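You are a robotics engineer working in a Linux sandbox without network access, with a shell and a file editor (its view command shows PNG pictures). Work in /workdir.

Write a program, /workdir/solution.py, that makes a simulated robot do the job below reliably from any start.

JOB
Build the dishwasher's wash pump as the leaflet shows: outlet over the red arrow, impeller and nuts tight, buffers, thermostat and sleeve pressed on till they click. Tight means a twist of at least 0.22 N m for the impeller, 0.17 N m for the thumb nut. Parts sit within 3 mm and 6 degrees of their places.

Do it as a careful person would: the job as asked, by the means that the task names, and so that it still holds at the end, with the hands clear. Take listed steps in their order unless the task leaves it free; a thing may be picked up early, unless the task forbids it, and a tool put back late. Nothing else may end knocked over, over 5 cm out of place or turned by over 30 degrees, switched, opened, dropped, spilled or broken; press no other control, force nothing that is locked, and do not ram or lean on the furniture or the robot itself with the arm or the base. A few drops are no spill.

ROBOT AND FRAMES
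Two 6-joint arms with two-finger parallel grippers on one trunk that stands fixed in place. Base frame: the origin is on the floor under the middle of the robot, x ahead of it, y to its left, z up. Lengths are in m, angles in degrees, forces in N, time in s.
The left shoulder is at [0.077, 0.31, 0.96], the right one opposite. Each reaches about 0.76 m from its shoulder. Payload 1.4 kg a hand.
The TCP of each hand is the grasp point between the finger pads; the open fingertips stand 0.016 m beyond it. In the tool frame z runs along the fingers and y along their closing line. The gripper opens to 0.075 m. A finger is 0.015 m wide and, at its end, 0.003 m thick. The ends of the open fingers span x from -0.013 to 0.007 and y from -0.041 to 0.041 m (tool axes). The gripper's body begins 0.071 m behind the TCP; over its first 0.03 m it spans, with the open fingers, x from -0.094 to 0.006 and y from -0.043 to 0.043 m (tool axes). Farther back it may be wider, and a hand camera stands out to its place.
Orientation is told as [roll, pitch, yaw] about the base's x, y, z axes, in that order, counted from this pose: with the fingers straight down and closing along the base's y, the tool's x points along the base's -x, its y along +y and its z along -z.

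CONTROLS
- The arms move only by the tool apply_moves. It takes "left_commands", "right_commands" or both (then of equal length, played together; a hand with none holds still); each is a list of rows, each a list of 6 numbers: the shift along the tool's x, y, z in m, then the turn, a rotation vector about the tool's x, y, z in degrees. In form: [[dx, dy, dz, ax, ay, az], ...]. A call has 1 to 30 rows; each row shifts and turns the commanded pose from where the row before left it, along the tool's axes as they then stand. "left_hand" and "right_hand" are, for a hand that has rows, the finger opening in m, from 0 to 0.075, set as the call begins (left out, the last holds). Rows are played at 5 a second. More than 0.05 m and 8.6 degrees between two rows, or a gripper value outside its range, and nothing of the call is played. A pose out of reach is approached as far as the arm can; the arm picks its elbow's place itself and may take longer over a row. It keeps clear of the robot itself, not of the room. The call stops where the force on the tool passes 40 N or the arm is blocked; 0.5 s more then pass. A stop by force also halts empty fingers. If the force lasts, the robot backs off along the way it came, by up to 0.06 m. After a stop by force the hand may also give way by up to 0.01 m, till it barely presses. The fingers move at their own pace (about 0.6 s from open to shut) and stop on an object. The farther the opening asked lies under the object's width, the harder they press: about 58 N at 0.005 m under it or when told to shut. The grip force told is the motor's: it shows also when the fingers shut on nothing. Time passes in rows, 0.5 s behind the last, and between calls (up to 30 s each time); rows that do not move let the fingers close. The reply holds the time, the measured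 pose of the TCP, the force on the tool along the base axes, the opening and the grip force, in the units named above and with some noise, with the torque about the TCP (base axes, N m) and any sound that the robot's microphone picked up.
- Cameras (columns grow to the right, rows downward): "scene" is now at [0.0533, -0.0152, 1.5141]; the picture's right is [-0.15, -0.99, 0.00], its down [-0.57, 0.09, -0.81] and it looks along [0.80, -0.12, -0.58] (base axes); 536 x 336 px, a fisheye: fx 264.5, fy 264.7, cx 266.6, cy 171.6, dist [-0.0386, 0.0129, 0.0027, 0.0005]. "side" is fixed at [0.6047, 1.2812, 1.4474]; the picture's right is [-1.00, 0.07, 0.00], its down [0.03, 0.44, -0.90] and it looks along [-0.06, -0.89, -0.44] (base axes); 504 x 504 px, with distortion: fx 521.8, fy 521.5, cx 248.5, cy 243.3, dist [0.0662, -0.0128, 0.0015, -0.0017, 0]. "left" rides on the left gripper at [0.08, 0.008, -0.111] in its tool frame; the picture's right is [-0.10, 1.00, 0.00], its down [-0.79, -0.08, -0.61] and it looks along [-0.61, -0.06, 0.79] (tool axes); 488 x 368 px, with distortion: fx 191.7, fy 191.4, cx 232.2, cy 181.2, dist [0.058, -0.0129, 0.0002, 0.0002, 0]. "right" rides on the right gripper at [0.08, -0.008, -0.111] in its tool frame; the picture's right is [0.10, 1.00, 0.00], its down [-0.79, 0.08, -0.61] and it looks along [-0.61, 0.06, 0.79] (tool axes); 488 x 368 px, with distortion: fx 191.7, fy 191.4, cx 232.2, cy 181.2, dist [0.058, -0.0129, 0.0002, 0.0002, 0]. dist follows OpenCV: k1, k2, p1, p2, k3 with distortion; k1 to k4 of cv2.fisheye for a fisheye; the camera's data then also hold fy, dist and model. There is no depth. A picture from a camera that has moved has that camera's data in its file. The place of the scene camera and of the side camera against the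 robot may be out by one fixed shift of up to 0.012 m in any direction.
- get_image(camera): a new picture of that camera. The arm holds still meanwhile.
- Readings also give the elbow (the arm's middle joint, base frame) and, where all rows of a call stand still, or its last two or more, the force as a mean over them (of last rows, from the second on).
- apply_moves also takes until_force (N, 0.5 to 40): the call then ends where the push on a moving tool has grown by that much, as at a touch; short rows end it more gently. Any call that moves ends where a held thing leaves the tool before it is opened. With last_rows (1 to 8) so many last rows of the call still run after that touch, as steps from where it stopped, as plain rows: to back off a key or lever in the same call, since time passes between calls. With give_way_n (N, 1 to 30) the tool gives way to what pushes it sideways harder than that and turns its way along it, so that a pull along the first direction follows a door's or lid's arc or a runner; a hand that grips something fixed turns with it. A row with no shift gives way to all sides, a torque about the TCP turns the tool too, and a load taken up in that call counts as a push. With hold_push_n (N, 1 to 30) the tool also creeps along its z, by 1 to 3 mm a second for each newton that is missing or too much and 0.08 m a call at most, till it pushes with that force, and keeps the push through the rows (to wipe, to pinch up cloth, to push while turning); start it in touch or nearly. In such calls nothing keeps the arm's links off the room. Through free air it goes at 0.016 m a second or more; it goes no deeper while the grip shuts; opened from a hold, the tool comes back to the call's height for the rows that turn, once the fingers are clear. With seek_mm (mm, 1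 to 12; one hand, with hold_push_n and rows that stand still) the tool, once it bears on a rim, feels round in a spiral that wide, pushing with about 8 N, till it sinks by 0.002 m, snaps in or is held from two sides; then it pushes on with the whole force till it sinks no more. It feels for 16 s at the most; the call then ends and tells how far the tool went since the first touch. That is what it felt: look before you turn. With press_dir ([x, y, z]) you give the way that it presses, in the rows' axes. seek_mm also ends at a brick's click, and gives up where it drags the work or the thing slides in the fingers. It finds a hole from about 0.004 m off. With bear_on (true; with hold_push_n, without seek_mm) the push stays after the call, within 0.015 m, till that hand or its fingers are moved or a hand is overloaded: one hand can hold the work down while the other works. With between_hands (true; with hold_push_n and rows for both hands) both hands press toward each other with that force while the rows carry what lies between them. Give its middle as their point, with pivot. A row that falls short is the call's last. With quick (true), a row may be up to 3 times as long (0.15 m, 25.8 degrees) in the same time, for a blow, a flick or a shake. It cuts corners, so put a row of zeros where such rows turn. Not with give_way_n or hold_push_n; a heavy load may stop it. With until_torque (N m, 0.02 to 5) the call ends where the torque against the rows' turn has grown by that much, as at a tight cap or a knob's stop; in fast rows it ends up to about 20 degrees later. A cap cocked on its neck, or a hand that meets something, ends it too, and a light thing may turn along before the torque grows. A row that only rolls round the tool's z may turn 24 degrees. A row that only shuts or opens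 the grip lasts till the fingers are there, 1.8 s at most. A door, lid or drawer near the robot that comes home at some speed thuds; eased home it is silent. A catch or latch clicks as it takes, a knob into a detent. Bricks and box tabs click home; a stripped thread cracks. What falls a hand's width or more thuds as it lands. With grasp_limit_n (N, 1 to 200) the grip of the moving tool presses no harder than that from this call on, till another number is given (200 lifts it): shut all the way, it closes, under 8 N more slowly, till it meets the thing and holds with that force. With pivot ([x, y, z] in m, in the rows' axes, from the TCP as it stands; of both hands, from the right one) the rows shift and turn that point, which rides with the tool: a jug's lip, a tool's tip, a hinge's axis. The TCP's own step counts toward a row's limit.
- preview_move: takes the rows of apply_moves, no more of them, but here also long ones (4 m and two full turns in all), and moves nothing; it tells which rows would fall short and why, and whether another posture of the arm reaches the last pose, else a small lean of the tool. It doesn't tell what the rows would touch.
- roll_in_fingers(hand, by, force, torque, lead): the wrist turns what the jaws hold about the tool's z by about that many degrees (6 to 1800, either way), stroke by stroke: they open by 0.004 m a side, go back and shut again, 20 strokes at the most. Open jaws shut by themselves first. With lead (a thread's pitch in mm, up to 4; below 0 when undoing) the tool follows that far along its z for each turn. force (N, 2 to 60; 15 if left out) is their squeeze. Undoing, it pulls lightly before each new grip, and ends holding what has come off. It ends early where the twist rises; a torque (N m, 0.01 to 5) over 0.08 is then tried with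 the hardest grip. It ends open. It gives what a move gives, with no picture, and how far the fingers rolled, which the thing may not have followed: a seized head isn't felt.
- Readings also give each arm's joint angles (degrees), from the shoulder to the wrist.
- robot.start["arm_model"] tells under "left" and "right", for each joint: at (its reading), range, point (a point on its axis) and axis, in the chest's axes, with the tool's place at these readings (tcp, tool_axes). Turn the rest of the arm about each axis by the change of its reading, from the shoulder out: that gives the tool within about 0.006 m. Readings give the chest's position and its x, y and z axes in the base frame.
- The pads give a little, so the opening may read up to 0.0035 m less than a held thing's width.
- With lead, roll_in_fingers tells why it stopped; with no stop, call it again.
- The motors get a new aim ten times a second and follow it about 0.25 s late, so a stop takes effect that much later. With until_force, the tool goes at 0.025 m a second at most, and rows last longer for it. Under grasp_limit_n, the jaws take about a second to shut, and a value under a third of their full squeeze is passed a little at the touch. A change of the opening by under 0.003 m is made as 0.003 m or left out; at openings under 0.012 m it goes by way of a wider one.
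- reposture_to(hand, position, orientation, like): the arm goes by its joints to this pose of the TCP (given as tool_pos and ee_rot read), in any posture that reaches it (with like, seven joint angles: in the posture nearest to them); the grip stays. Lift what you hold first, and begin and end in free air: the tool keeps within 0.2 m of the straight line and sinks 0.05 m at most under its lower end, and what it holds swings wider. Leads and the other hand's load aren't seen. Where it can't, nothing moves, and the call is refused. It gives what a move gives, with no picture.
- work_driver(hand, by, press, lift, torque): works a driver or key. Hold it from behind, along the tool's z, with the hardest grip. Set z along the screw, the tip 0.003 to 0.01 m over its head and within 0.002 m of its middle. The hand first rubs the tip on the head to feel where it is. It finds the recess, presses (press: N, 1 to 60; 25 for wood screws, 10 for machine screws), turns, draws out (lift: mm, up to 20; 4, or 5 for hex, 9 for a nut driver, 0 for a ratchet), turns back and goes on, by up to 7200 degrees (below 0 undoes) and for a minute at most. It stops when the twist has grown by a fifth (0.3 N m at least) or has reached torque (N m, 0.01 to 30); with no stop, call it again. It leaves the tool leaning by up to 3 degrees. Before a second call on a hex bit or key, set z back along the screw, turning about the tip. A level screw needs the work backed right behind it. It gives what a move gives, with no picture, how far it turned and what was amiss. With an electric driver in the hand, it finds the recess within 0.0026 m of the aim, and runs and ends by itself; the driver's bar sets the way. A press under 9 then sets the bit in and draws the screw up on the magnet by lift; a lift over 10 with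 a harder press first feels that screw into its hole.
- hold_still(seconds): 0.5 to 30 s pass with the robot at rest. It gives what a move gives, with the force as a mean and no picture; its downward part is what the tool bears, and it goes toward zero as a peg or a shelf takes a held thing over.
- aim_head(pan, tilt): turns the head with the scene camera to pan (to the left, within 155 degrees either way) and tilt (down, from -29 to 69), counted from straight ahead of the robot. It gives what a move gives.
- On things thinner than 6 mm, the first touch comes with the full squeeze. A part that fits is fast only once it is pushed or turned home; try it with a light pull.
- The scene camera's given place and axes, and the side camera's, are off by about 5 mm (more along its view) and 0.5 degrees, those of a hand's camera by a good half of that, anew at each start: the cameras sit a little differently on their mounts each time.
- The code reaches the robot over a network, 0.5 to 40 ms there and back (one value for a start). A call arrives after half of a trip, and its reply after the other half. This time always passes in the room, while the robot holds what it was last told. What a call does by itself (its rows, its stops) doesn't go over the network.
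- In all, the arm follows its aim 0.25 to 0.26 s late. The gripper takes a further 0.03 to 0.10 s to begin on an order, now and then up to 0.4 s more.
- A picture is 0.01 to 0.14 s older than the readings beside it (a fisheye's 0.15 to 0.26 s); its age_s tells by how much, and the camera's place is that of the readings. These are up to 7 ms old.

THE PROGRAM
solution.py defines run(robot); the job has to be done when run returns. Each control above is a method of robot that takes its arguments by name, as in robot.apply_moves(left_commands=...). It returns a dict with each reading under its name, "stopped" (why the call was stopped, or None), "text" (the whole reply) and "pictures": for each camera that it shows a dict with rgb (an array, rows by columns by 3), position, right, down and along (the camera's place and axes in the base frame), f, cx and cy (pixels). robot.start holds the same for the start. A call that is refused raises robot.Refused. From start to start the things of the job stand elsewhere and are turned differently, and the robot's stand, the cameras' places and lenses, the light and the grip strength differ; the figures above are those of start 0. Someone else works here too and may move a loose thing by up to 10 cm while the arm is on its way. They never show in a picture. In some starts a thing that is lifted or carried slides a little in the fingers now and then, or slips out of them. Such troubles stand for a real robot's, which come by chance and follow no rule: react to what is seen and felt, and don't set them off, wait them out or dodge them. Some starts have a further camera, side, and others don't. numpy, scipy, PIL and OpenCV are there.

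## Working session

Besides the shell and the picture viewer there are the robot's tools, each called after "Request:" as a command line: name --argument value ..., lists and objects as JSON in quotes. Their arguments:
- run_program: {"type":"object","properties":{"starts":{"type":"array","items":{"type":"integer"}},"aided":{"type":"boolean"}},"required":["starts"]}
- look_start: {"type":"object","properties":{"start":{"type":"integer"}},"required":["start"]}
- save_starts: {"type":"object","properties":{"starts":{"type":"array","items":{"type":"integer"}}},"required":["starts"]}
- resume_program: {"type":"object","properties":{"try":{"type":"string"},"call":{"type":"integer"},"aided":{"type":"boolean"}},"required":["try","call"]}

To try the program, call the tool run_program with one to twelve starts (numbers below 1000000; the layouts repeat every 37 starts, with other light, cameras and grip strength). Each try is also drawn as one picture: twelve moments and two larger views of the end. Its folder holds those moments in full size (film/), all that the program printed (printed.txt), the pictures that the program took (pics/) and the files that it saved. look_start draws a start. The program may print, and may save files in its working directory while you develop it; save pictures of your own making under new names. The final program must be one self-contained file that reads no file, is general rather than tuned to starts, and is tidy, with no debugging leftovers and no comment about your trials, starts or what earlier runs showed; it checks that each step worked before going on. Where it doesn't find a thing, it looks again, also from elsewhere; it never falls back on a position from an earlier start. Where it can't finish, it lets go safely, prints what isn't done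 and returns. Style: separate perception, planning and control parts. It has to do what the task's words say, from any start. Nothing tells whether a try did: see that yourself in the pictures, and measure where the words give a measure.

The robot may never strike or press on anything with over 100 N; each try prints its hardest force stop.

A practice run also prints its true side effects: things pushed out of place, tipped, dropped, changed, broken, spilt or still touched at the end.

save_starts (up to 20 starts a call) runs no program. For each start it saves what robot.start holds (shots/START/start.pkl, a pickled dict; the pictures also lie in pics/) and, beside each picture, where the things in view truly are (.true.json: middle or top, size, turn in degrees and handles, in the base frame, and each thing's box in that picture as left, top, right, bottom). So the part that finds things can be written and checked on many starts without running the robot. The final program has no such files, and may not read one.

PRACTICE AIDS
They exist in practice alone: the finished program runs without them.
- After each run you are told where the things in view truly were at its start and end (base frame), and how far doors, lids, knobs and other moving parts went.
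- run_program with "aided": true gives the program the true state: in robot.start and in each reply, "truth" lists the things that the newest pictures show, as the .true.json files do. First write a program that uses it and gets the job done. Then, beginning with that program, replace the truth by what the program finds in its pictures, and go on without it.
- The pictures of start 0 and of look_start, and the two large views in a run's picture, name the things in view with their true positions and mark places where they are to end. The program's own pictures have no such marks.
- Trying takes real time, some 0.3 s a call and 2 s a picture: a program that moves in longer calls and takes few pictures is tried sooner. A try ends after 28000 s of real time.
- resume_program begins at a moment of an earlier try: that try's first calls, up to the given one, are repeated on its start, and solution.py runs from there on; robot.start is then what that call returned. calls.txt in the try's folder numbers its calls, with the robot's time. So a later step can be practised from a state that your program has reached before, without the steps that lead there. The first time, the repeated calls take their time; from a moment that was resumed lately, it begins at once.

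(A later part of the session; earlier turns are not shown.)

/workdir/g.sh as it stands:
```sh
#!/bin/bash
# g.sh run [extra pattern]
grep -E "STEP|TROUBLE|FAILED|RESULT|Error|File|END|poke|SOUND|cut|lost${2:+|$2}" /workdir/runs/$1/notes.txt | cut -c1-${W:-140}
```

Request:
run_program --starts '[147,119,130,137,142,112,114,144,131,123,126,140]'

```text
start 147: the program ran to its end; ended at 1702 s after 1378 calls; force stops 2, the hardest at 48 N; side effects: none; picture: runs/028_start147/film.png
truly, at the start (base frame, m): wash motor middle [0.42, -0.08, 0.804], turned -90.0 degrees; slinger ring middle [0.301, 0.383, 0.745], turned -68.0 degrees; seal plate middle [0.498, 0.265, 0.751], turned -90.0 degrees; seal seat middle [0.295, 0.25, 0.75], turned -90.0 degrees; spring seal middle [0.295, 0.198, 0.751], turned -90.0 degrees; housing gasket middle [0.508, 0.138, 0.754], turned -90.0 degrees; heater tube middle [0.373, 0.28, 0.758], turned -90.0 degrees; guide ring middle [0.388, 0.175, 0.754], turned -90.0 degrees; pump housing middle [0.498, -0.328, 0.781], turned -90.0 degrees; clamp ring middle [0.438, -0.455, 0.75], turned -90.0 degrees; motor capacitor middle [0.368, -0.282, 0.774], turned -90.0 degrees; impeller middle [0.308, 0.13, 0.752], turned -90.0 degrees; thumb nut middle [0.295, -0.3, 0.751], turned -90.0 degrees; thumb nut middle [0.413, -0.345, 0.751], turned 5.0 degrees; thumb nut middle [0.327, -0.35, 0.751], turned 104.0 degrees; thermostat middle [0.345, -0.553, 0.747], turned 103.0 degrees
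truly, at the end (base frame, m): wash motor middle [0.395, -0.045, 0.804], turned -89.0 degrees; slinger ring middle [0.395, -0.045, 0.797], turned -66.0 degrees; seal plate middle [0.404, -0.045, 0.809], turned -89.0 degrees; seal seat middle [0.394, -0.045, 0.813], turned 179.0 degrees; spring seal middle [0.394, -0.045, 0.826], turned -89.0 degrees; housing gasket middle [0.395, -0.044, 0.809], turned -148.0 degrees; heater tube middle [0.394, -0.046, 0.821], turned -85.0 degrees; guide ring middle [0.393, -0.046, 0.839], turned -107.0 degrees; pump housing middle [0.404, -0.052, 0.848], turned -89.0 degrees; clamp ring middle [0.394, -0.044, 0.869], turned -32.0 degrees; motor capacitor middle [0.433, 0.037, 0.779], turned -43.0 degrees; impeller middle [0.395, -0.045, 0.841], turned -83.0 degrees; thumb nut middle [0.451, -0.044, 0.866], turned -118.0 degrees; thumb nut middle [0.366, 0.003, 0.866], turned 75.0 degrees; thumb nut middle [0.368, -0.094, 0.866], turned 107.0 degrees; thermostat middle [0.36, -0.045, 0.874], turned -101.0 degrees
The pump is assembled.

start 119: the program ran to its end; ended at 834 s after 611 calls; force stops 0; side effects: none; picture: runs/028_start119/film.png
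truly, at the start (base frame, m): wash motor middle [0.52, 0.02, 0.804], turned -90.0 degrees; slinger ring middle [0.365, 0.477, 0.745], turned 165.0 degrees; seal plate middle [0.598, 0.365, 0.751], turned -90.0 degrees; seal seat middle [0.395, 0.35, 0.75], turned -90.0 degrees; spring seal middle [0.395, 0.298, 0.751], turned -90.0 degrees; housing gasket middle [0.608, 0.238, 0.754], turned -90.0 degrees; heater tube middle [0.473, 0.38, 0.758], turned -90.0 degrees; guide ring middle [0.488, 0.275, 0.754], turned -90.0 degrees; pump housing middle [0.598, -0.228, 0.781], turned -90.0 degrees; clamp ring middle [0.538, -0.355, 0.75], turned -90.0 degrees; motor capacitor middle [0.468, -0.182, 0.774], turned -90.0 degrees; impeller middle [0.408, 0.23, 0.752], turned -90.0 degrees; thumb nut middle [0.395, -0.2, 0.751], turned -90.0 degrees; thumb nut middle [0.427, -0.242, 0.751], turned -133.0 degrees; thumb nut middle [0.37, -0.336, 0.751], turned 113.0 degrees; thermostat middle [0.468, -0.24, 0.758], turned -90.0 degrees
truly, at the end (base frame, m): wash motor middle [0.412, -0.004, 0.804], turned -102.0 degrees; slinger ring middle [0.412, -0.004, 0.797], turned 59.0 degrees; seal plate middle [0.421, -0.006, 0.809], turned -101.0 degrees; seal seat middle [0.412, -0.004, 0.813], turned -136.0 degrees; spring seal middle [0.412, -0.004, 0.826], turned -132.0 degrees; housing gasket middle [0.608, 0.238, 0.754], turned -90.0 degrees; heater tube middle [0.473, 0.38, 0.758], turned -90.0 degrees; guide ring middle [0.488, 0.275, 0.754], turned -90.0 degrees; pump housing middle [0.622, -0.059, 0.777], turned -89.0 degrees; clamp ring middle [0.538, -0.355, 0.75], turned -90.0 degrees; motor capacitor middle [0.468, 0.068, 0.779], turned -72.0 degrees; impeller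 middle [0.408, 0.23, 0.753], turned -90.0 degrees; thumb nut middle [0.377, -0.225, 0.751], turned -91.0 degrees; thumb nut middle [0.427, -0.242, 0.751], turned -133.0 degrees; thumb nut middle [0.37, -0.336, 0.751], turned 113.0 degrees; thermostat middle [0.468, -0.24, 0.758], turned -90.0 degrees
Stopped: 6 the spring seal is not where it seemed to be

start 130: the program ran to its end; ended at 1567 s after 1298 calls; force stops 0; side effects: none; picture: runs/028_start130/film.png
truly, at the start (base frame, m): wash motor middle [0.57, -0.03, 0.804], turned -90.0 degrees; slinger ring middle [0.445, 0.35, 0.748], turned -90.0 degrees; seal plate middle [0.648, 0.315, 0.751], turned -90.0 degrees; seal seat middle [0.445, 0.3, 0.75], turned -90.0 degrees; spring seal middle [0.396, 0.43, 0.747], turned 102.0 degrees; housing gasket middle [0.658, 0.188, 0.754], turned -90.0 degrees; heater tube middle [0.523, 0.33, 0.758], turned -90.0 degrees; guide ring middle [0.538, 0.225, 0.754], turned -90.0 degrees; pump housing middle [0.648, -0.278, 0.781], turned -90.0 degrees; clamp ring middle [0.504, -0.526, 0.746], turned -169.0 degrees; motor capacitor middle [0.518, -0.232, 0.774], turned -90.0 degrees; impeller middle [0.458, 0.18, 0.752], turned -90.0 degrees; thumb nut middle [0.445, -0.25, 0.751], turned -90.0 degrees; thumb nut middle [0.426, -0.303, 0.751], turned 158.0 degrees; thumb nut middle [0.434, -0.349, 0.751], turned 93.0 degrees; inlet sleeve middle [0.693, -0.475, 0.76], turned -104.0 degrees
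truly, at the end (base frame, m): wash motor middle [0.463, -0.001, 0.804], turned -98.0 degrees; slinger ring middle [0.462, -0.002, 0.797], turned -155.0 degrees; seal plate middle [0.472, -0.003, 0.809], turned -98.0 degrees; seal seat middle [0.462, -0.001, 0.813], turned -132.0 degrees; housing gasket middle [0.462, -0.002, 0.809], turned -97.0 degrees; heater tube middle [0.462, -0.003, 0.821], turned 175.0 degrees; guide ring middle [0.462, -0.003, 0.839], turned -128.0 degrees; pump housing middle [0.471, -0.01, 0.848], turned -98.0 degrees; clamp ring middle [0.462, -0.001, 0.869], turned -117.0 degrees; motor capacitor middle [0.514, 0.075, 0.779], turned -68.0 degrees; impeller middle [0.463, -0.001, 0.841], turned -88.0 degrees; thumb nut middle [0.518, -0.009, 0.866], turned -119.0 degrees; thumb nut middle [0.441, 0.051, 0.866], turned -116.0 degrees; thumb nut middle [0.428, -0.046, 0.866], turned 137.0 degrees; thermostat middle [0.429, 0.004, 0.873], turned -85.0 degrees; inlet sleeve middle [0.463, -0.001, 0.879], turned -23.0 degrees
The pump is assembled.

start 137: the program ran to its end; ended at 2161 s after 1619 calls; force stops 0; side effects: wp sensor is still touched; picture: runs/028_start137/film.png
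truly, at the start (base frame, m): wash motor middle [0.47, -0.03, 0.804], turned -90.0 degrees; slinger ring middle [0.451, 0.438, 0.745], turned 82.0 degrees; seal plate middle [0.548, 0.315, 0.751], turned -90.0 degrees; seal seat middle [0.345, 0.3, 0.75], turned -90.0 degrees; spring seal middle [0.345, 0.248, 0.751], turned -90.0 degrees; housing gasket middle [0.558, 0.188, 0.754], turned -90.0 degrees; heater tube middle [0.423, 0.33, 0.758], turned -90.0 degrees; guide ring middle [0.438, 0.225, 0.754], turned -90.0 degrees; pump housing middle [0.548, -0.278, 0.781], turned -90.0 degrees; clamp ring middle [0.488, -0.405, 0.75], turned -90.0 degrees; motor capacitor middle [0.418, -0.232, 0.774], turned -90.0 degrees; impeller middle [0.358, 0.18, 0.752], turned -90.0 degrees; thumb nut middle [0.345, -0.25, 0.751], turned -90.0 degrees; thumb nut middle [0.333, -0.412, 0.751], turned -166.0 degrees; thumb nut middle [0.464, -0.509, 0.747], turned -22.0 degrees; thermostat middle [0.369, -0.288, 0.751], turned -42.0 degrees
truly, at the end (base frame, m): wash motor middle [0.415, 0.001, 0.804], turned -90.0 degrees; slinger ring middle [0.415, 0.0, 0.797], turned 21.0 degrees; seal plate middle [0.424, 0.0, 0.809], turned -90.0 degrees; seal seat middle [0.414, 0.0, 0.813], turned -137.0 degrees; spring seal middle [0.415, 0.001, 0.826], turned -111.0 degrees; housing gasket middle [0.413, 0.0, 0.809], turned -141.0 degrees; heater tube middle [0.414, 0.001, 0.821], turned -86.0 degrees; guide ring middle [0.414, 0.002, 0.839], turned -103.0 degrees; pump housing middle [0.425, -0.007, 0.848], turned -90.0 degrees; clamp ring middle [0.488, -0.405, 0.75], turned -90.0 degrees; motor capacitor middle [0.455, 0.082, 0.779], turned -62.0 degrees; impeller middle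 [0.415, 0.001, 0.841], turned -108.0 degrees; thumb nut middle [0.471, 0.001, 0.866], turned -24.0 degrees; thumb nut middle [0.387, 0.049, 0.866], turned 33.0 degrees; thumb nut middle [0.387, -0.048, 0.866], turned -178.0 degrees; thermostat middle [0.381, 0.001, 0.875], turned 164.0 degrees
Stopped: 15 time is up

start 142: the program ran to its end; ended at 2443 s after 1661 calls; force stops 0; side effects: wp hose on the floor; picture: runs/028_start142/film.png
truly, at the start (base frame, m): wash motor middle [0.47, -0.03, 0.804], turned -90.0 degrees; slinger ring middle [0.345, 0.35, 0.748], turned -90.0 degrees; seal plate middle [0.548, 0.315, 0.751], turned -90.0 degrees; seal seat middle [0.345, 0.3, 0.75], turned -90.0 degrees; spring seal middle [0.345, 0.248, 0.751], turned -90.0 degrees; housing gasket middle [0.558, 0.188, 0.754], turned -90.0 degrees; heater tube middle [0.423, 0.33, 0.758], turned -90.0 degrees; guide ring middle [0.438, 0.225, 0.754], turned -90.0 degrees; pump housing middle [0.548, -0.278, 0.781], turned -90.0 degrees; clamp ring middle [0.488, -0.405, 0.75], turned -90.0 degrees; motor capacitor middle [0.418, -0.232, 0.774], turned -90.0 degrees; impeller middle [0.358, 0.18, 0.752], turned -90.0 degrees; thumb nut middle [0.345, -0.25, 0.751], turned -90.0 degrees; thumb nut middle [0.284, -0.274, 0.749], turned 25.0 degrees; thumb nut middle [0.286, -0.351, 0.747], turned 106.0 degrees; thermostat middle [0.329, -0.381, 0.751], turned 121.0 degrees
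truly, at the end (base frame, m): wash motor middle [0.393, 0.006, 0.804], turned -94.0 degrees; slinger ring middle [0.393, 0.006, 0.797], turned -162.0 degrees; seal plate middle [0.403, 0.004, 0.809], turned -94.0 degrees; seal seat middle [0.394, 0.006, 0.813], turned -119.0 degrees; spring seal middle [0.393, 0.006, 0.826], turned -102.0 degrees; housing gasket middle [0.393, 0.006, 0.809], turned -127.0 degrees; heater tube middle [0.394, 0.005, 0.821], turned -92.0 degrees; guide ring middle [0.393, 0.005, 0.839], turned -105.0 degrees; pump housing middle [0.403, -0.002, 0.848], turned -94.0 degrees; clamp ring middle [0.488, -0.405, 0.75], turned -90.0 degrees; motor capacitor middle [0.439, 0.085, 0.779], turned -48.0 degrees; impeller middle [0.393, 0.006, 0.841], turned -107.0 degrees; thumb nut middle [0.449, 0.002, 0.866], turned -109.0 degrees; thumb nut middle [0.362, -0.041, 0.866], turned 38.0 degrees; thumb nut middle [0.369, 0.056, 0.866], turned 130.0 degrees; inlet sleeve middle [0.108, 0.243, 0.02], turned 35.0 degrees
Stopped: 16 the sleeve is not where it seemed to be

start 112: the program ran to its end; ended at 664 s after 592 calls; force stops 0; side effects: none; picture: runs/028_start112/film.png
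truly, at the start (base frame, m): wash motor middle [0.42, -0.08, 0.804], turned -90.0 degrees; slinger ring middle [0.295, 0.3, 0.748], turned -90.0 degrees; seal plate middle [0.498, 0.265, 0.751], turned -90.0 degrees; seal seat middle [0.295, 0.25, 0.75], turned -90.0 degrees; spring seal middle [0.295, 0.198, 0.751], turned -90.0 degrees; housing gasket middle [0.508, 0.138, 0.754], turned -90.0 degrees; heater tube middle [0.373, 0.28, 0.758], turned -90.0 degrees; guide ring middle [0.388, 0.175, 0.754], turned -90.0 degrees; pump housing middle [0.498, -0.328, 0.781], turned -90.0 degrees; clamp ring middle [0.438, -0.455, 0.75], turned -90.0 degrees; motor capacitor middle [0.368, -0.282, 0.774], turned -90.0 degrees; impeller middle [0.308, 0.13, 0.752], turned -90.0 degrees; thumb nut middle [0.295, -0.3, 0.751], turned -90.0 degrees; thumb nut middle [0.239, -0.391, 0.747], turned -46.0 degrees; thumb nut middle [0.289, -0.466, 0.751], turned -62.0 degrees; thermostat middle [0.303, -0.357, 0.751], turned 90.0 degrees
truly, at the end (base frame, m): wash motor middle [0.386, -0.035, 0.804], turned -87.0 degrees; slinger ring middle [0.295, 0.3, 0.748], turned -90.0 degrees; seal plate middle [0.498, 0.265, 0.751], turned -90.0 degrees; seal seat middle [0.295, 0.25, 0.75], turned -90.0 degrees; spring seal middle [0.295, 0.198, 0.751], turned -90.0 degrees; housing gasket middle [0.508, 0.138, 0.754], turned -90.0 degrees; heater tube middle [0.373, 0.28, 0.758], turned -90.0 degrees; guide ring middle [0.388, 0.175, 0.754], turned -90.0 degrees; pump housing middle [0.445, -0.308, 0.781], turned -93.0 degrees; clamp ring middle [0.438, -0.455, 0.75], turned -90.0 degrees; motor capacitor middle [0.368, -0.282, 0.774], turned -90.0 degrees; impeller middle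 [0.308, 0.13, 0.752], turned -90.0 degrees; thumb nut middle [0.295, -0.3, 0.751], turned -90.0 degrees; thumb nut middle [0.239, -0.391, 0.747], turned -46.0 degrees; thumb nut middle [0.289, -0.466, 0.751], turned -62.0 degrees; thermostat middle [0.301, -0.357, 0.751], turned 178.0 degrees
Stopped: 0 the buffer could not be taken up

start 114: the program ran to its end; ended at 1771 s after 1367 calls; force stops 0; side effects: none; picture: runs/028_start114/film.png
truly, at the start (base frame, m): wash motor middle [0.57, 0.07, 0.804], turned -90.0 degrees; slinger ring middle [0.445, 0.45, 0.748], turned -90.0 degrees; seal plate middle [0.648, 0.415, 0.751], turned -90.0 degrees; seal seat middle [0.445, 0.4, 0.75], turned -90.0 degrees; spring seal middle [0.445, 0.348, 0.751], turned -90.0 degrees; housing gasket middle [0.658, 0.288, 0.754], turned -90.0 degrees; heater tube middle [0.523, 0.43, 0.758], turned -90.0 degrees; guide ring middle [0.538, 0.325, 0.754], turned -90.0 degrees; pump housing middle [0.648, -0.178, 0.781], turned -90.0 degrees; clamp ring middle [0.421, -0.375, 0.746], turned -54.0 degrees; motor capacitor middle [0.518, -0.132, 0.774], turned -90.0 degrees; impeller middle [0.458, 0.28, 0.752], turned -90.0 degrees; thumb nut middle [0.445, -0.15, 0.751], turned -90.0 degrees; thumb nut middle [0.39, -0.305, 0.747], turned 105.0 degrees; thumb nut middle [0.434, -0.196, 0.751], turned -70.0 degrees; thermostat middle [0.568, -0.208, 0.751], turned -91.0 degrees
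truly, at the end (base frame, m): wash motor middle [0.465, 0.034, 0.804], turned -82.0 degrees; seal plate middle [0.461, 0.024, 0.809], turned 158.0 degrees; seal seat middle [0.466, 0.033, 0.813], turned -119.0 degrees; spring seal middle [0.465, 0.034, 0.826], turned -126.0 degrees; housing gasket middle [0.465, 0.033, 0.809], turned -102.0 degrees; heater tube middle [0.465, 0.033, 0.821], turned -94.0 degrees; guide ring middle [0.466, 0.032, 0.839], turned -114.0 degrees; pump housing middle [0.476, 0.027, 0.848], turned -82.0 degrees; clamp ring middle [0.465, 0.034, 0.869], turned 62.0 degrees; motor capacitor middle [0.493, 0.12, 0.779], turned -82.0 degrees; impeller middle [0.465, 0.034, 0.841], turned -110.0 degrees; thumb nut middle [0.43, 0.078, 0.866], turned -30.0 degrees; thumb nut middle [0.52, 0.041, 0.866], turned 99.0 degrees; thumb nut middle [0.444, -0.018, 0.866], turned -65.0 degrees; thermostat middle [0.431, 0.029, 0.873], turned 140.0 degrees; inlet sleeve middle [0.465, 0.034, 0.879], turned -74.0 degrees
The pump is assembled.

start 144: the program ran to its end; ended at 1696 s after 1377 calls; force stops 0; side effects: none; picture: runs/028_start144/film.png
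truly, at the start (base frame, m): wash motor middle [0.57, 0.12, 0.804], turned -90.0 degrees; slinger ring middle [0.445, 0.5, 0.748], turned -90.0 degrees; seal plate middle [0.648, 0.465, 0.751], turned -90.0 degrees; seal seat middle [0.445, 0.45, 0.75], turned -90.0 degrees; spring seal middle [0.411, 0.585, 0.747], turned -63.0 degrees; housing gasket middle [0.658, 0.338, 0.754], turned -90.0 degrees; heater tube middle [0.523, 0.48, 0.758], turned -90.0 degrees; guide ring middle [0.538, 0.375, 0.754], turned -90.0 degrees; pump housing middle [0.648, -0.128, 0.781], turned -90.0 degrees; clamp ring middle [0.588, -0.255, 0.75], turned -90.0 degrees; motor capacitor middle [0.518, -0.082, 0.774], turned -90.0 degrees; impeller middle [0.458, 0.33, 0.752], turned -90.0 degrees; thumb nut middle [0.445, -0.1, 0.751], turned -90.0 degrees; thumb nut middle [0.388, -0.131, 0.747], turned -41.0 degrees; thumb nut middle [0.445, -0.22, 0.751], turned -90.0 degrees; thermostat middle [0.496, -0.123, 0.751], turned -172.0 degrees
truly, at the end (base frame, m): wash motor middle [0.465, 0.08, 0.804], turned -85.0 degrees; slinger ring middle [0.465, 0.08, 0.797], turned -161.0 degrees; seal plate middle [0.474, 0.08, 0.809], turned -85.0 degrees; seal seat middle [0.464, 0.08, 0.813], turned -152.0 degrees; spring seal middle [0.464, 0.081, 0.826], turned -116.0 degrees; housing gasket middle [0.464, 0.08, 0.809], turned -173.0 degrees; heater tube middle [0.465, 0.079, 0.821], turned -90.0 degrees; guide ring middle [0.464, 0.08, 0.839], turned -124.0 degrees; pump housing middle [0.475, 0.074, 0.848], turned -86.0 degrees; clamp ring middle [0.464, 0.081, 0.869], turned -63.0 degrees; motor capacitor middle [0.498, 0.165, 0.779], turned -86.0 degrees; impeller middle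 [0.465, 0.08, 0.841], turned -102.0 degrees; thumb nut middle [0.433, 0.126, 0.866], turned -53.0 degrees; thumb nut middle [0.52, 0.085, 0.866], turned 16.0 degrees; thumb nut middle [0.441, 0.03, 0.866], turned -6.0 degrees; thermostat middle [0.431, 0.078, 0.874], turned -144.0 degrees
The pump is assembled.

start 131: the program ran to its end; ended at 2120 s after 1602 calls; force stops 0; side effects: none; picture: runs/028_start131/film.png
truly, at the start (base frame, m): wash motor middle [0.574, 0.056, 0.804], turned -92.0 degrees; slinger ring middle [0.445, 0.45, 0.748], turned -90.0 degrees; seal plate middle [0.648, 0.415, 0.751], turned -90.0 degrees; seal seat middle [0.414, 0.524, 0.746], turned 110.0 degrees; spring seal middle [0.445, 0.348, 0.751], turned -90.0 degrees; housing gasket middle [0.658, 0.288, 0.754], turned -90.0 degrees; heater tube middle [0.523, 0.43, 0.758], turned -90.0 degrees; guide ring middle [0.538, 0.325, 0.754], turned -90.0 degrees; pump housing middle [0.648, -0.178, 0.781], turned -90.0 degrees; clamp ring middle [0.588, -0.305, 0.75], turned -90.0 degrees; motor capacitor middle [0.518, -0.132, 0.774], turned -90.0 degrees; impeller middle [0.458, 0.28, 0.752], turned -90.0 degrees; thumb nut middle [0.445, -0.15, 0.751], turned -90.0 degrees; thumb nut middle [0.445, -0.21, 0.751], turned -90.0 degrees; thumb nut middle [0.39, -0.243, 0.747], turned -119.0 degrees; thermostat middle [0.502, -0.197, 0.751], turned 140.0 degrees
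truly, at the end (base frame, m): wash motor middle [0.467, 0.031, 0.804], turned -81.0 degrees; slinger ring middle [0.467, 0.031, 0.797], turned -145.0 degrees; seal plate middle [0.463, 0.021, 0.809], turned 159.0 degrees; seal seat middle [0.467, 0.03, 0.813], turned 53.0 degrees; spring seal middle [0.467, 0.031, 0.826], turned -126.0 degrees; housing gasket middle [0.466, 0.03, 0.809], turned -158.0 degrees; heater tube middle [0.467, 0.03, 0.821], turned -86.0 degrees; guide ring middle [0.467, 0.029, 0.839], turned -114.0 degrees; pump housing middle [0.477, 0.025, 0.848], turned -81.0 degrees; clamp ring middle [0.466, 0.031, 0.869], turned -42.0 degrees; motor capacitor middle [0.494, 0.118, 0.779], turned -76.0 degrees; impeller middle [0.467, 0.031, 0.841], turned -103.0 degrees; thumb nut middle [0.432, 0.074, 0.866], turned -46.0 degrees; thumb nut middle [0.447, -0.021, 0.866], turned -37.0 degrees; thumb nut middle [0.522, 0.04, 0.866], turned 98.0 degrees; thermostat middle [0.433, 0.025, 0.874], turned 177.0 degrees
The pump is assembled.

start 123: the program ran to its end; ended at 1575 s after 1282 calls; force stops 0; side effects: none; picture: runs/028_start123/film.png
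truly, at the start (base frame, m): wash motor middle [0.52, 0.07, 0.804], turned -90.0 degrees; slinger ring middle [0.395, 0.45, 0.748], turned -90.0 degrees; seal plate middle [0.598, 0.415, 0.751], turned -90.0 degrees; seal seat middle [0.395, 0.4, 0.75], turned -90.0 degrees; spring seal middle [0.395, 0.348, 0.751], turned -90.0 degrees; housing gasket middle [0.608, 0.288, 0.754], turned -90.0 degrees; heater tube middle [0.473, 0.43, 0.758], turned -90.0 degrees; guide ring middle [0.488, 0.325, 0.754], turned -90.0 degrees; pump housing middle [0.598, -0.178, 0.781], turned -90.0 degrees; clamp ring middle [0.538, -0.305, 0.75], turned -90.0 degrees; motor capacitor middle [0.468, -0.132, 0.774], turned -90.0 degrees; impeller middle [0.408, 0.28, 0.752], turned -90.0 degrees; thumb nut middle [0.395, -0.15, 0.751], turned -90.0 degrees; thumb nut middle [0.34, -0.343, 0.747], turned 86.0 degrees; thumb nut middle [0.387, -0.217, 0.751], turned -88.0 degrees; thermostat middle [0.431, -0.162, 0.751], turned -20.0 degrees
truly, at the end (base frame, m): wash motor middle [0.41, 0.032, 0.804], turned -80.0 degrees; slinger ring middle [0.41, 0.032, 0.797], turned -145.0 degrees; seal plate middle [0.406, 0.022, 0.809], turned 160.0 degrees; seal seat middle [0.41, 0.032, 0.813], turned -128.0 degrees; spring seal middle [0.409, 0.032, 0.826], turned -132.0 degrees; housing gasket middle [0.409, 0.031, 0.809], turned -171.0 degrees; heater tube middle [0.409, 0.032, 0.821], turned -87.0 degrees; guide ring middle [0.41, 0.031, 0.839], turned -119.0 degrees; pump housing middle [0.421, 0.026, 0.848], turned -81.0 degrees; clamp ring middle [0.409, 0.032, 0.869], turned -51.0 degrees; motor capacitor middle [0.435, 0.12, 0.779], turned -48.0 degrees; impeller middle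 [0.41, 0.032, 0.841], turned -145.0 degrees; thumb nut middle [0.39, -0.02, 0.866], turned -52.0 degrees; thumb nut middle [0.374, 0.076, 0.866], turned 158.0 degrees; thumb nut middle [0.465, 0.042, 0.866], turned 45.0 degrees; thermostat middle [0.376, 0.027, 0.874], turned -48.0 degrees
The pump is assembled.

start 126: the program ran to its end; ended at 1790 s after 1512 calls; force stops 0; side effects: none; picture: runs/028_start126/film.png
truly, at the start (base frame, m): wash motor middle [0.57, -0.08, 0.804], turned -90.0 degrees; slinger ring middle [0.445, 0.3, 0.748], turned -90.0 degrees; seal plate middle [0.648, 0.265, 0.751], turned -90.0 degrees; seal seat middle [0.445, 0.25, 0.75], turned -90.0 degrees; spring seal middle [0.445, 0.198, 0.751], turned -90.0 degrees; housing gasket middle [0.658, 0.138, 0.754], turned -90.0 degrees; heater tube middle [0.523, 0.28, 0.758], turned -90.0 degrees; guide ring middle [0.538, 0.175, 0.754], turned -90.0 degrees; pump housing middle [0.648, -0.328, 0.781], turned -90.0 degrees; clamp ring middle [0.588, -0.455, 0.75], turned -90.0 degrees; motor capacitor middle [0.518, -0.282, 0.774], turned -90.0 degrees; impeller middle [0.458, 0.13, 0.752], turned -90.0 degrees; thumb nut middle [0.445, -0.3, 0.751], turned -90.0 degrees; thumb nut middle [0.474, -0.565, 0.747], turned -146.0 degrees; thumb nut middle [0.39, -0.379, 0.747], turned 99.0 degrees; thermostat middle [0.548, -0.334, 0.751], turned 146.0 degrees
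truly, at the end (base frame, m): wash motor middle [0.463, -0.042, 0.804], turned -100.0 degrees; slinger ring middle [0.463, -0.041, 0.797], turned -125.0 degrees; seal plate middle [0.473, -0.044, 0.809], turned -100.0 degrees; seal seat middle [0.463, -0.043, 0.813], turned -118.0 degrees; spring seal middle [0.463, -0.042, 0.826], turned -111.0 degrees; housing gasket middle [0.463, -0.042, 0.809], turned -101.0 degrees; heater tube middle [0.464, -0.043, 0.821], turned -135.0 degrees; guide ring middle [0.464, -0.043, 0.839], turned -125.0 degrees; pump housing middle [0.472, -0.051, 0.848], turned -100.0 degrees; clamp ring middle [0.463, -0.042, 0.869], turned -49.0 degrees; motor capacitor middle [0.517, 0.032, 0.779], turned -59.0 degrees; impeller middle [0.463, -0.042, 0.841], turned -75.0 degrees; thumb nut middle [0.518, -0.052, 0.866], turned -109.0 degrees; thumb nut middle [0.427, -0.085, 0.866], turned -82.0 degrees; thumb nut middle [0.444, 0.011, 0.866], turned -175.0 degrees; thermostat middle [0.43, -0.035, 0.873], turned 155.0 degrees
The pump is assembled.

start 140: the program ran to its end; ended at 2038 s after 1604 calls; force stops 0; side effects: none; picture: runs/028_start140/film.png
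truly, at the start (base frame, m): wash motor middle [0.574, 0.063, 0.804], turned -87.0 degrees; slinger ring middle [0.445, 0.45, 0.748], turned -90.0 degrees; seal plate middle [0.648, 0.415, 0.751], turned -90.0 degrees; seal seat middle [0.445, 0.4, 0.75], turned -90.0 degrees; spring seal middle [0.445, 0.348, 0.751], turned -90.0 degrees; housing gasket middle [0.658, 0.288, 0.754], turned -90.0 degrees; heater tube middle [0.523, 0.43, 0.758], turned -90.0 degrees; guide ring middle [0.538, 0.325, 0.754], turned -90.0 degrees; pump housing middle [0.65, -0.181, 0.781], turned -90.0 degrees; clamp ring middle [0.59, -0.308, 0.75], turned -90.0 degrees; motor capacitor middle [0.52, -0.135, 0.774], turned -90.0 degrees; impeller middle [0.458, 0.28, 0.752], turned -90.0 degrees; thumb nut middle [0.447, -0.153, 0.751], turned -90.0 degrees; thumb nut middle [0.436, -0.248, 0.751], turned -66.0 degrees; thumb nut middle [0.5, -0.178, 0.751], turned 101.0 degrees; thermostat middle [0.593, -0.395, 0.747], turned -75.0 degrees
truly, at the end (base frame, m): wash motor middle [0.462, 0.033, 0.804], turned -77.0 degrees; slinger ring middle [0.462, 0.033, 0.797], turned -142.0 degrees; seal plate middle [0.472, 0.034, 0.809], turned -77.0 degrees; seal seat middle [0.463, 0.032, 0.813], turned -142.0 degrees; spring seal middle [0.462, 0.033, 0.826], turned -122.0 degrees; housing gasket middle [0.463, 0.033, 0.809], turned -148.0 degrees; heater tube middle [0.462, 0.031, 0.821], turned -140.0 degrees; guide ring middle [0.463, 0.031, 0.839], turned -134.0 degrees; pump housing middle [0.473, 0.028, 0.848], turned -77.0 degrees; clamp ring middle [0.462, 0.033, 0.869], turned -44.0 degrees; motor capacitor middle [0.483, 0.121, 0.779], turned -59.0 degrees; impeller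 middle [0.462, 0.033, 0.841], turned -101.0 degrees; thumb nut middle [0.516, 0.045, 0.866], turned -105.0 degrees; thumb nut middle [0.445, -0.021, 0.866], turned 59.0 degrees; thumb nut middle [0.424, 0.074, 0.866], turned -136.0 degrees; thermostat middle [0.429, 0.026, 0.873], turned 148.0 degrees
The pump is assembled.
```

```bash
cd /workdir; for s in 119 112; do echo "== $s"; W=150 ./g.sh 028_start$s 'plan|examined|search' | tail -70; done
```

```text
== 119
  61   94.9 STEP 0 buffer 179.71 24.98
  61   94.9 plan buffer right 11.74 motor lean 42.00
  91  128.8 SOUND heard snap
  98  133.8 lost nut 0.25
  99  133.8 RESULT buffer merit 0.66 [ 1.03 -0.17  0.52] [-1.3   2.34  0.03] z 8.82 
  99  133.8 STEP 1 buffer 257.56 32.35
  99  133.8 plan buffer right 17.02 motor lean 15.00
 139  186.4 lost thermostat 0.23
 170  217.2 SOUND heard snap
 179  223.2 RESULT buffer merit 0.44 [-0.6  -1.24  2.12] [-0.39 -1.06  0.  ] z 10.42 
 179  223.2 STEP 2 capacitor 441.37 45.80
 179  223.2 plan capacitor right 16.54 motor lean 29.00
 222  267.7 RESULT capacitor merit 0.52 [ 1.26 -2.78  0.55] [3.44 1.76 0.03] z 8.85 
 222  267.7 STEP 3 slinger 520.33 53.15
 222  267.7 plan slinger left 18.26 motor lean 15.00
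 312  362.8 RESULT slinger merit 0.61 [ 0.09 -0.67 -0.93] [ 1.06  0.8  -0.01] z 51.07 
 312  362.8 STEP 4 seal plate 723.13 61.82
 312  362.8 plan seal plate left 16.41 motor lean 22.00
 327  380.9 lost thermostat 0.25
 363  416.7 RESULT seal plate merit 0.65 [-0.32 -0.14  1.46] [ 0.07 -0.39 -0.2 ] z 63.46 
 363  416.7 STEP 5 seal seat 817.71 69.63
 363  416.7 plan seal seat left 15.41 motor lean 15.00
 407  457.5 RESULT seal seat merit 0.66 [1.05 1.05 0.93] [-1.62  0.9   0.01] z 67.43 
 407  457.5 STEP 6 spring seal 906.80 75.70
 407  457.5 plan spring seal left 18.21 motor lean 15.00
 460  507.6 RESULT spring seal merit 0.56 [  1.11  -1.74 -14.45] [10.18  8.85  0.16] z 64.05 
 460  507.6 TROUBLE no hand can bring the spring seal to its place
 464  532.7 TROUBLE no hand can take up the spring seal
 475  570.2 lost thermostat 0.19
 477  573.1 examined spring seal None 
 477  573.1 TROUBLE the spring seal is not where it seemed to be
 490  600.7 examined spring seal None 
 490  600.7 TROUBLE the spring seal is not where it seemed to be
 501  624.1 examined spring seal [[   0.52    0.7    -0.49]
 501  624.1 plan spring seal right 12.95 bench lean 36.00
 521  644.5 lost spring seal 0.14
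 531  673.1 examined spring seal None 
 531  673.1 TROUBLE the spring seal is not where it seemed to be
 543  700.8 examined spring seal None 
 543  700.8 TROUBLE the spring seal is not where it seemed to be
 554  722.5 examined spring seal None 
 554  722.5 TROUBLE the spring seal is not where it seemed to be
 567  746.6 examined spring seal None 
 567  746.6 TROUBLE the spring seal is not where it seemed to be
 578  769.7 examined spring seal None 
 578  769.7 TROUBLE the spring seal is not where it seemed to be
 591  795.2 examined spring seal None 
 591  795.2 TROUBLE the spring seal is not where it seemed to be
 607  826.9 examined spring seal None 
 607  826.9 TROUBLE the spring seal is not where it seemed to be
 607  826.9 FAILED 6 the spring seal is not where it seemed to be
  File "solution.py", line 3204, in run
  File "solution.py", line 3097, in carry_out
 611  833.5 END 1515.67 205.88
== 112
 214  268.9 plan buffer right 12.94 motor lean 8.00
 220  274.4 TROUBLE the buffer could not be taken up
 224  280.9 plan buffer right 12.93 motor lean 8.00
 230  289.7 plan buffer right 12.93 motor lean 8.00
 236  295.1 plan buffer right 12.94 motor lean 8.00
 242  300.6 plan buffer right 12.94 motor lean 8.00
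 248  306.0 plan buffer right 12.94 motor lean 8.00
 254  311.2 plan buffer right 12.93 motor lean 8.00
 260  316.6 plan buffer right 12.93 motor lean 8.00
 266  321.8 TROUBLE the buffer could not be taken up
 270  328.4 plan buffer right 12.92 motor lean 8.00
 276  337.0 plan buffer right 12.92 motor lean 8.00
 282  342.4 plan buffer right 12.94 motor lean 8.00
 288  347.9 plan buffer right 12.94 motor lean 8.00
 294  353.3 plan buffer right 12.93 motor lean 8.00
 300  358.7 plan buffer right 12.94 motor lean 8.00
 306  364.2 plan buffer right 12.95 motor lean 8.00
 312  369.2 TROUBLE the buffer could not be taken up
 316  375.8 plan buffer right 12.94 motor lean 8.00
 322  384.5 plan buffer right 12.96 motor lean 8.00
 328  389.8 plan buffer right 12.95 motor lean 8.00
 334  394.8 plan buffer right 12.95 motor lean 8.00
 340  400.2 plan buffer right 12.95 motor lean 8.00
 346  405.8 plan buffer right 12.94 motor lean 8.00
 352  411.4 plan buffer right 12.95 motor lean 8.00
 358  417.0 TROUBLE the buffer could not be taken up
 362  423.6 plan buffer right 12.95 motor lean 8.00
 368  432.4 plan buffer right 12.94 motor lean 8.00
 374  437.7 plan buffer right 12.95 motor lean 8.00
 380  443.1 plan buffer right 12.95 motor lean 8.00
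 386  448.6 plan buffer right 12.95 motor lean 8.00
 392  454.0 plan buffer right 12.96 motor lean 8.00
 398  459.5 plan buffer right 12.96 motor lean 8.00
 404  465.2 TROUBLE the buffer could not be taken up
 408  471.8 plan buffer right 12.96 motor lean 8.00
 414  480.7 plan buffer right 12.96 motor lean 8.00
 420  486.2 plan buffer right 12.96 motor lean 8.00
 426  491.6 plan buffer right 12.97 motor lean 8.00
 432  497.0 plan buffer right 12.96 motor lean 8.00
 438  502.5 plan buffer right 12.97 motor lean 8.00
 444  507.6 plan buffer right 12.97 motor lean 8.00
 450  512.9 TROUBLE the buffer could not be taken up
 454  519.6 plan buffer right 12.97 motor lean 8.00
 460  528.0 plan buffer right 12.98 motor lean 8.00
 466  533.2 plan buffer right 12.98 motor lean 8.00
 472  538.1 plan buffer right 12.98 motor lean 8.00
 478  543.7 plan buffer right 12.98 motor lean 8.00
 484  549.3 plan buffer right 12.98 motor lean 8.00
 490  555.1 plan buffer right 12.99 motor lean 8.00
 496  560.5 TROUBLE the buffer could not be taken up
 500  567.2 plan buffer right 12.99 motor lean 8.00
 506  576.2 plan buffer right 12.99 motor lean 8.00
 512  581.9 plan buffer right 12.98 motor lean 8.00
 518  587.4 plan buffer right 12.98 motor lean 8.00
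 524  592.9 plan buffer right 12.99 motor lean 8.00
 530  598.5 plan buffer right 13.00 motor lean 8.00
 536  603.8 plan buffer right 13.00 motor lean 8.00
 542  609.3 TROUBLE the buffer could not be taken up
 546  616.0 plan buffer right 13.00 motor lean 8.00
 552  624.9 plan buffer right 13.00 motor lean 8.00
 558  630.5 plan buffer right 13.01 motor lean 8.00
 564  636.0 plan buffer right 13.01 motor lean 8.00
 570  641.4 plan buffer right 13.01 motor lean 8.00
 576  647.0 plan buffer right 13.01 motor lean 8.00
 582  652.4 plan buffer right 13.01 motor lean 8.00
 588  657.9 TROUBLE the buffer could not be taken up
 588  657.9 FAILED 0 the buffer could not be taken up
  File "solution.py", line 3204, in run
  File "solution.py", line 3097, in carry_out
 592  664.5 END 1102.88 201.08
```

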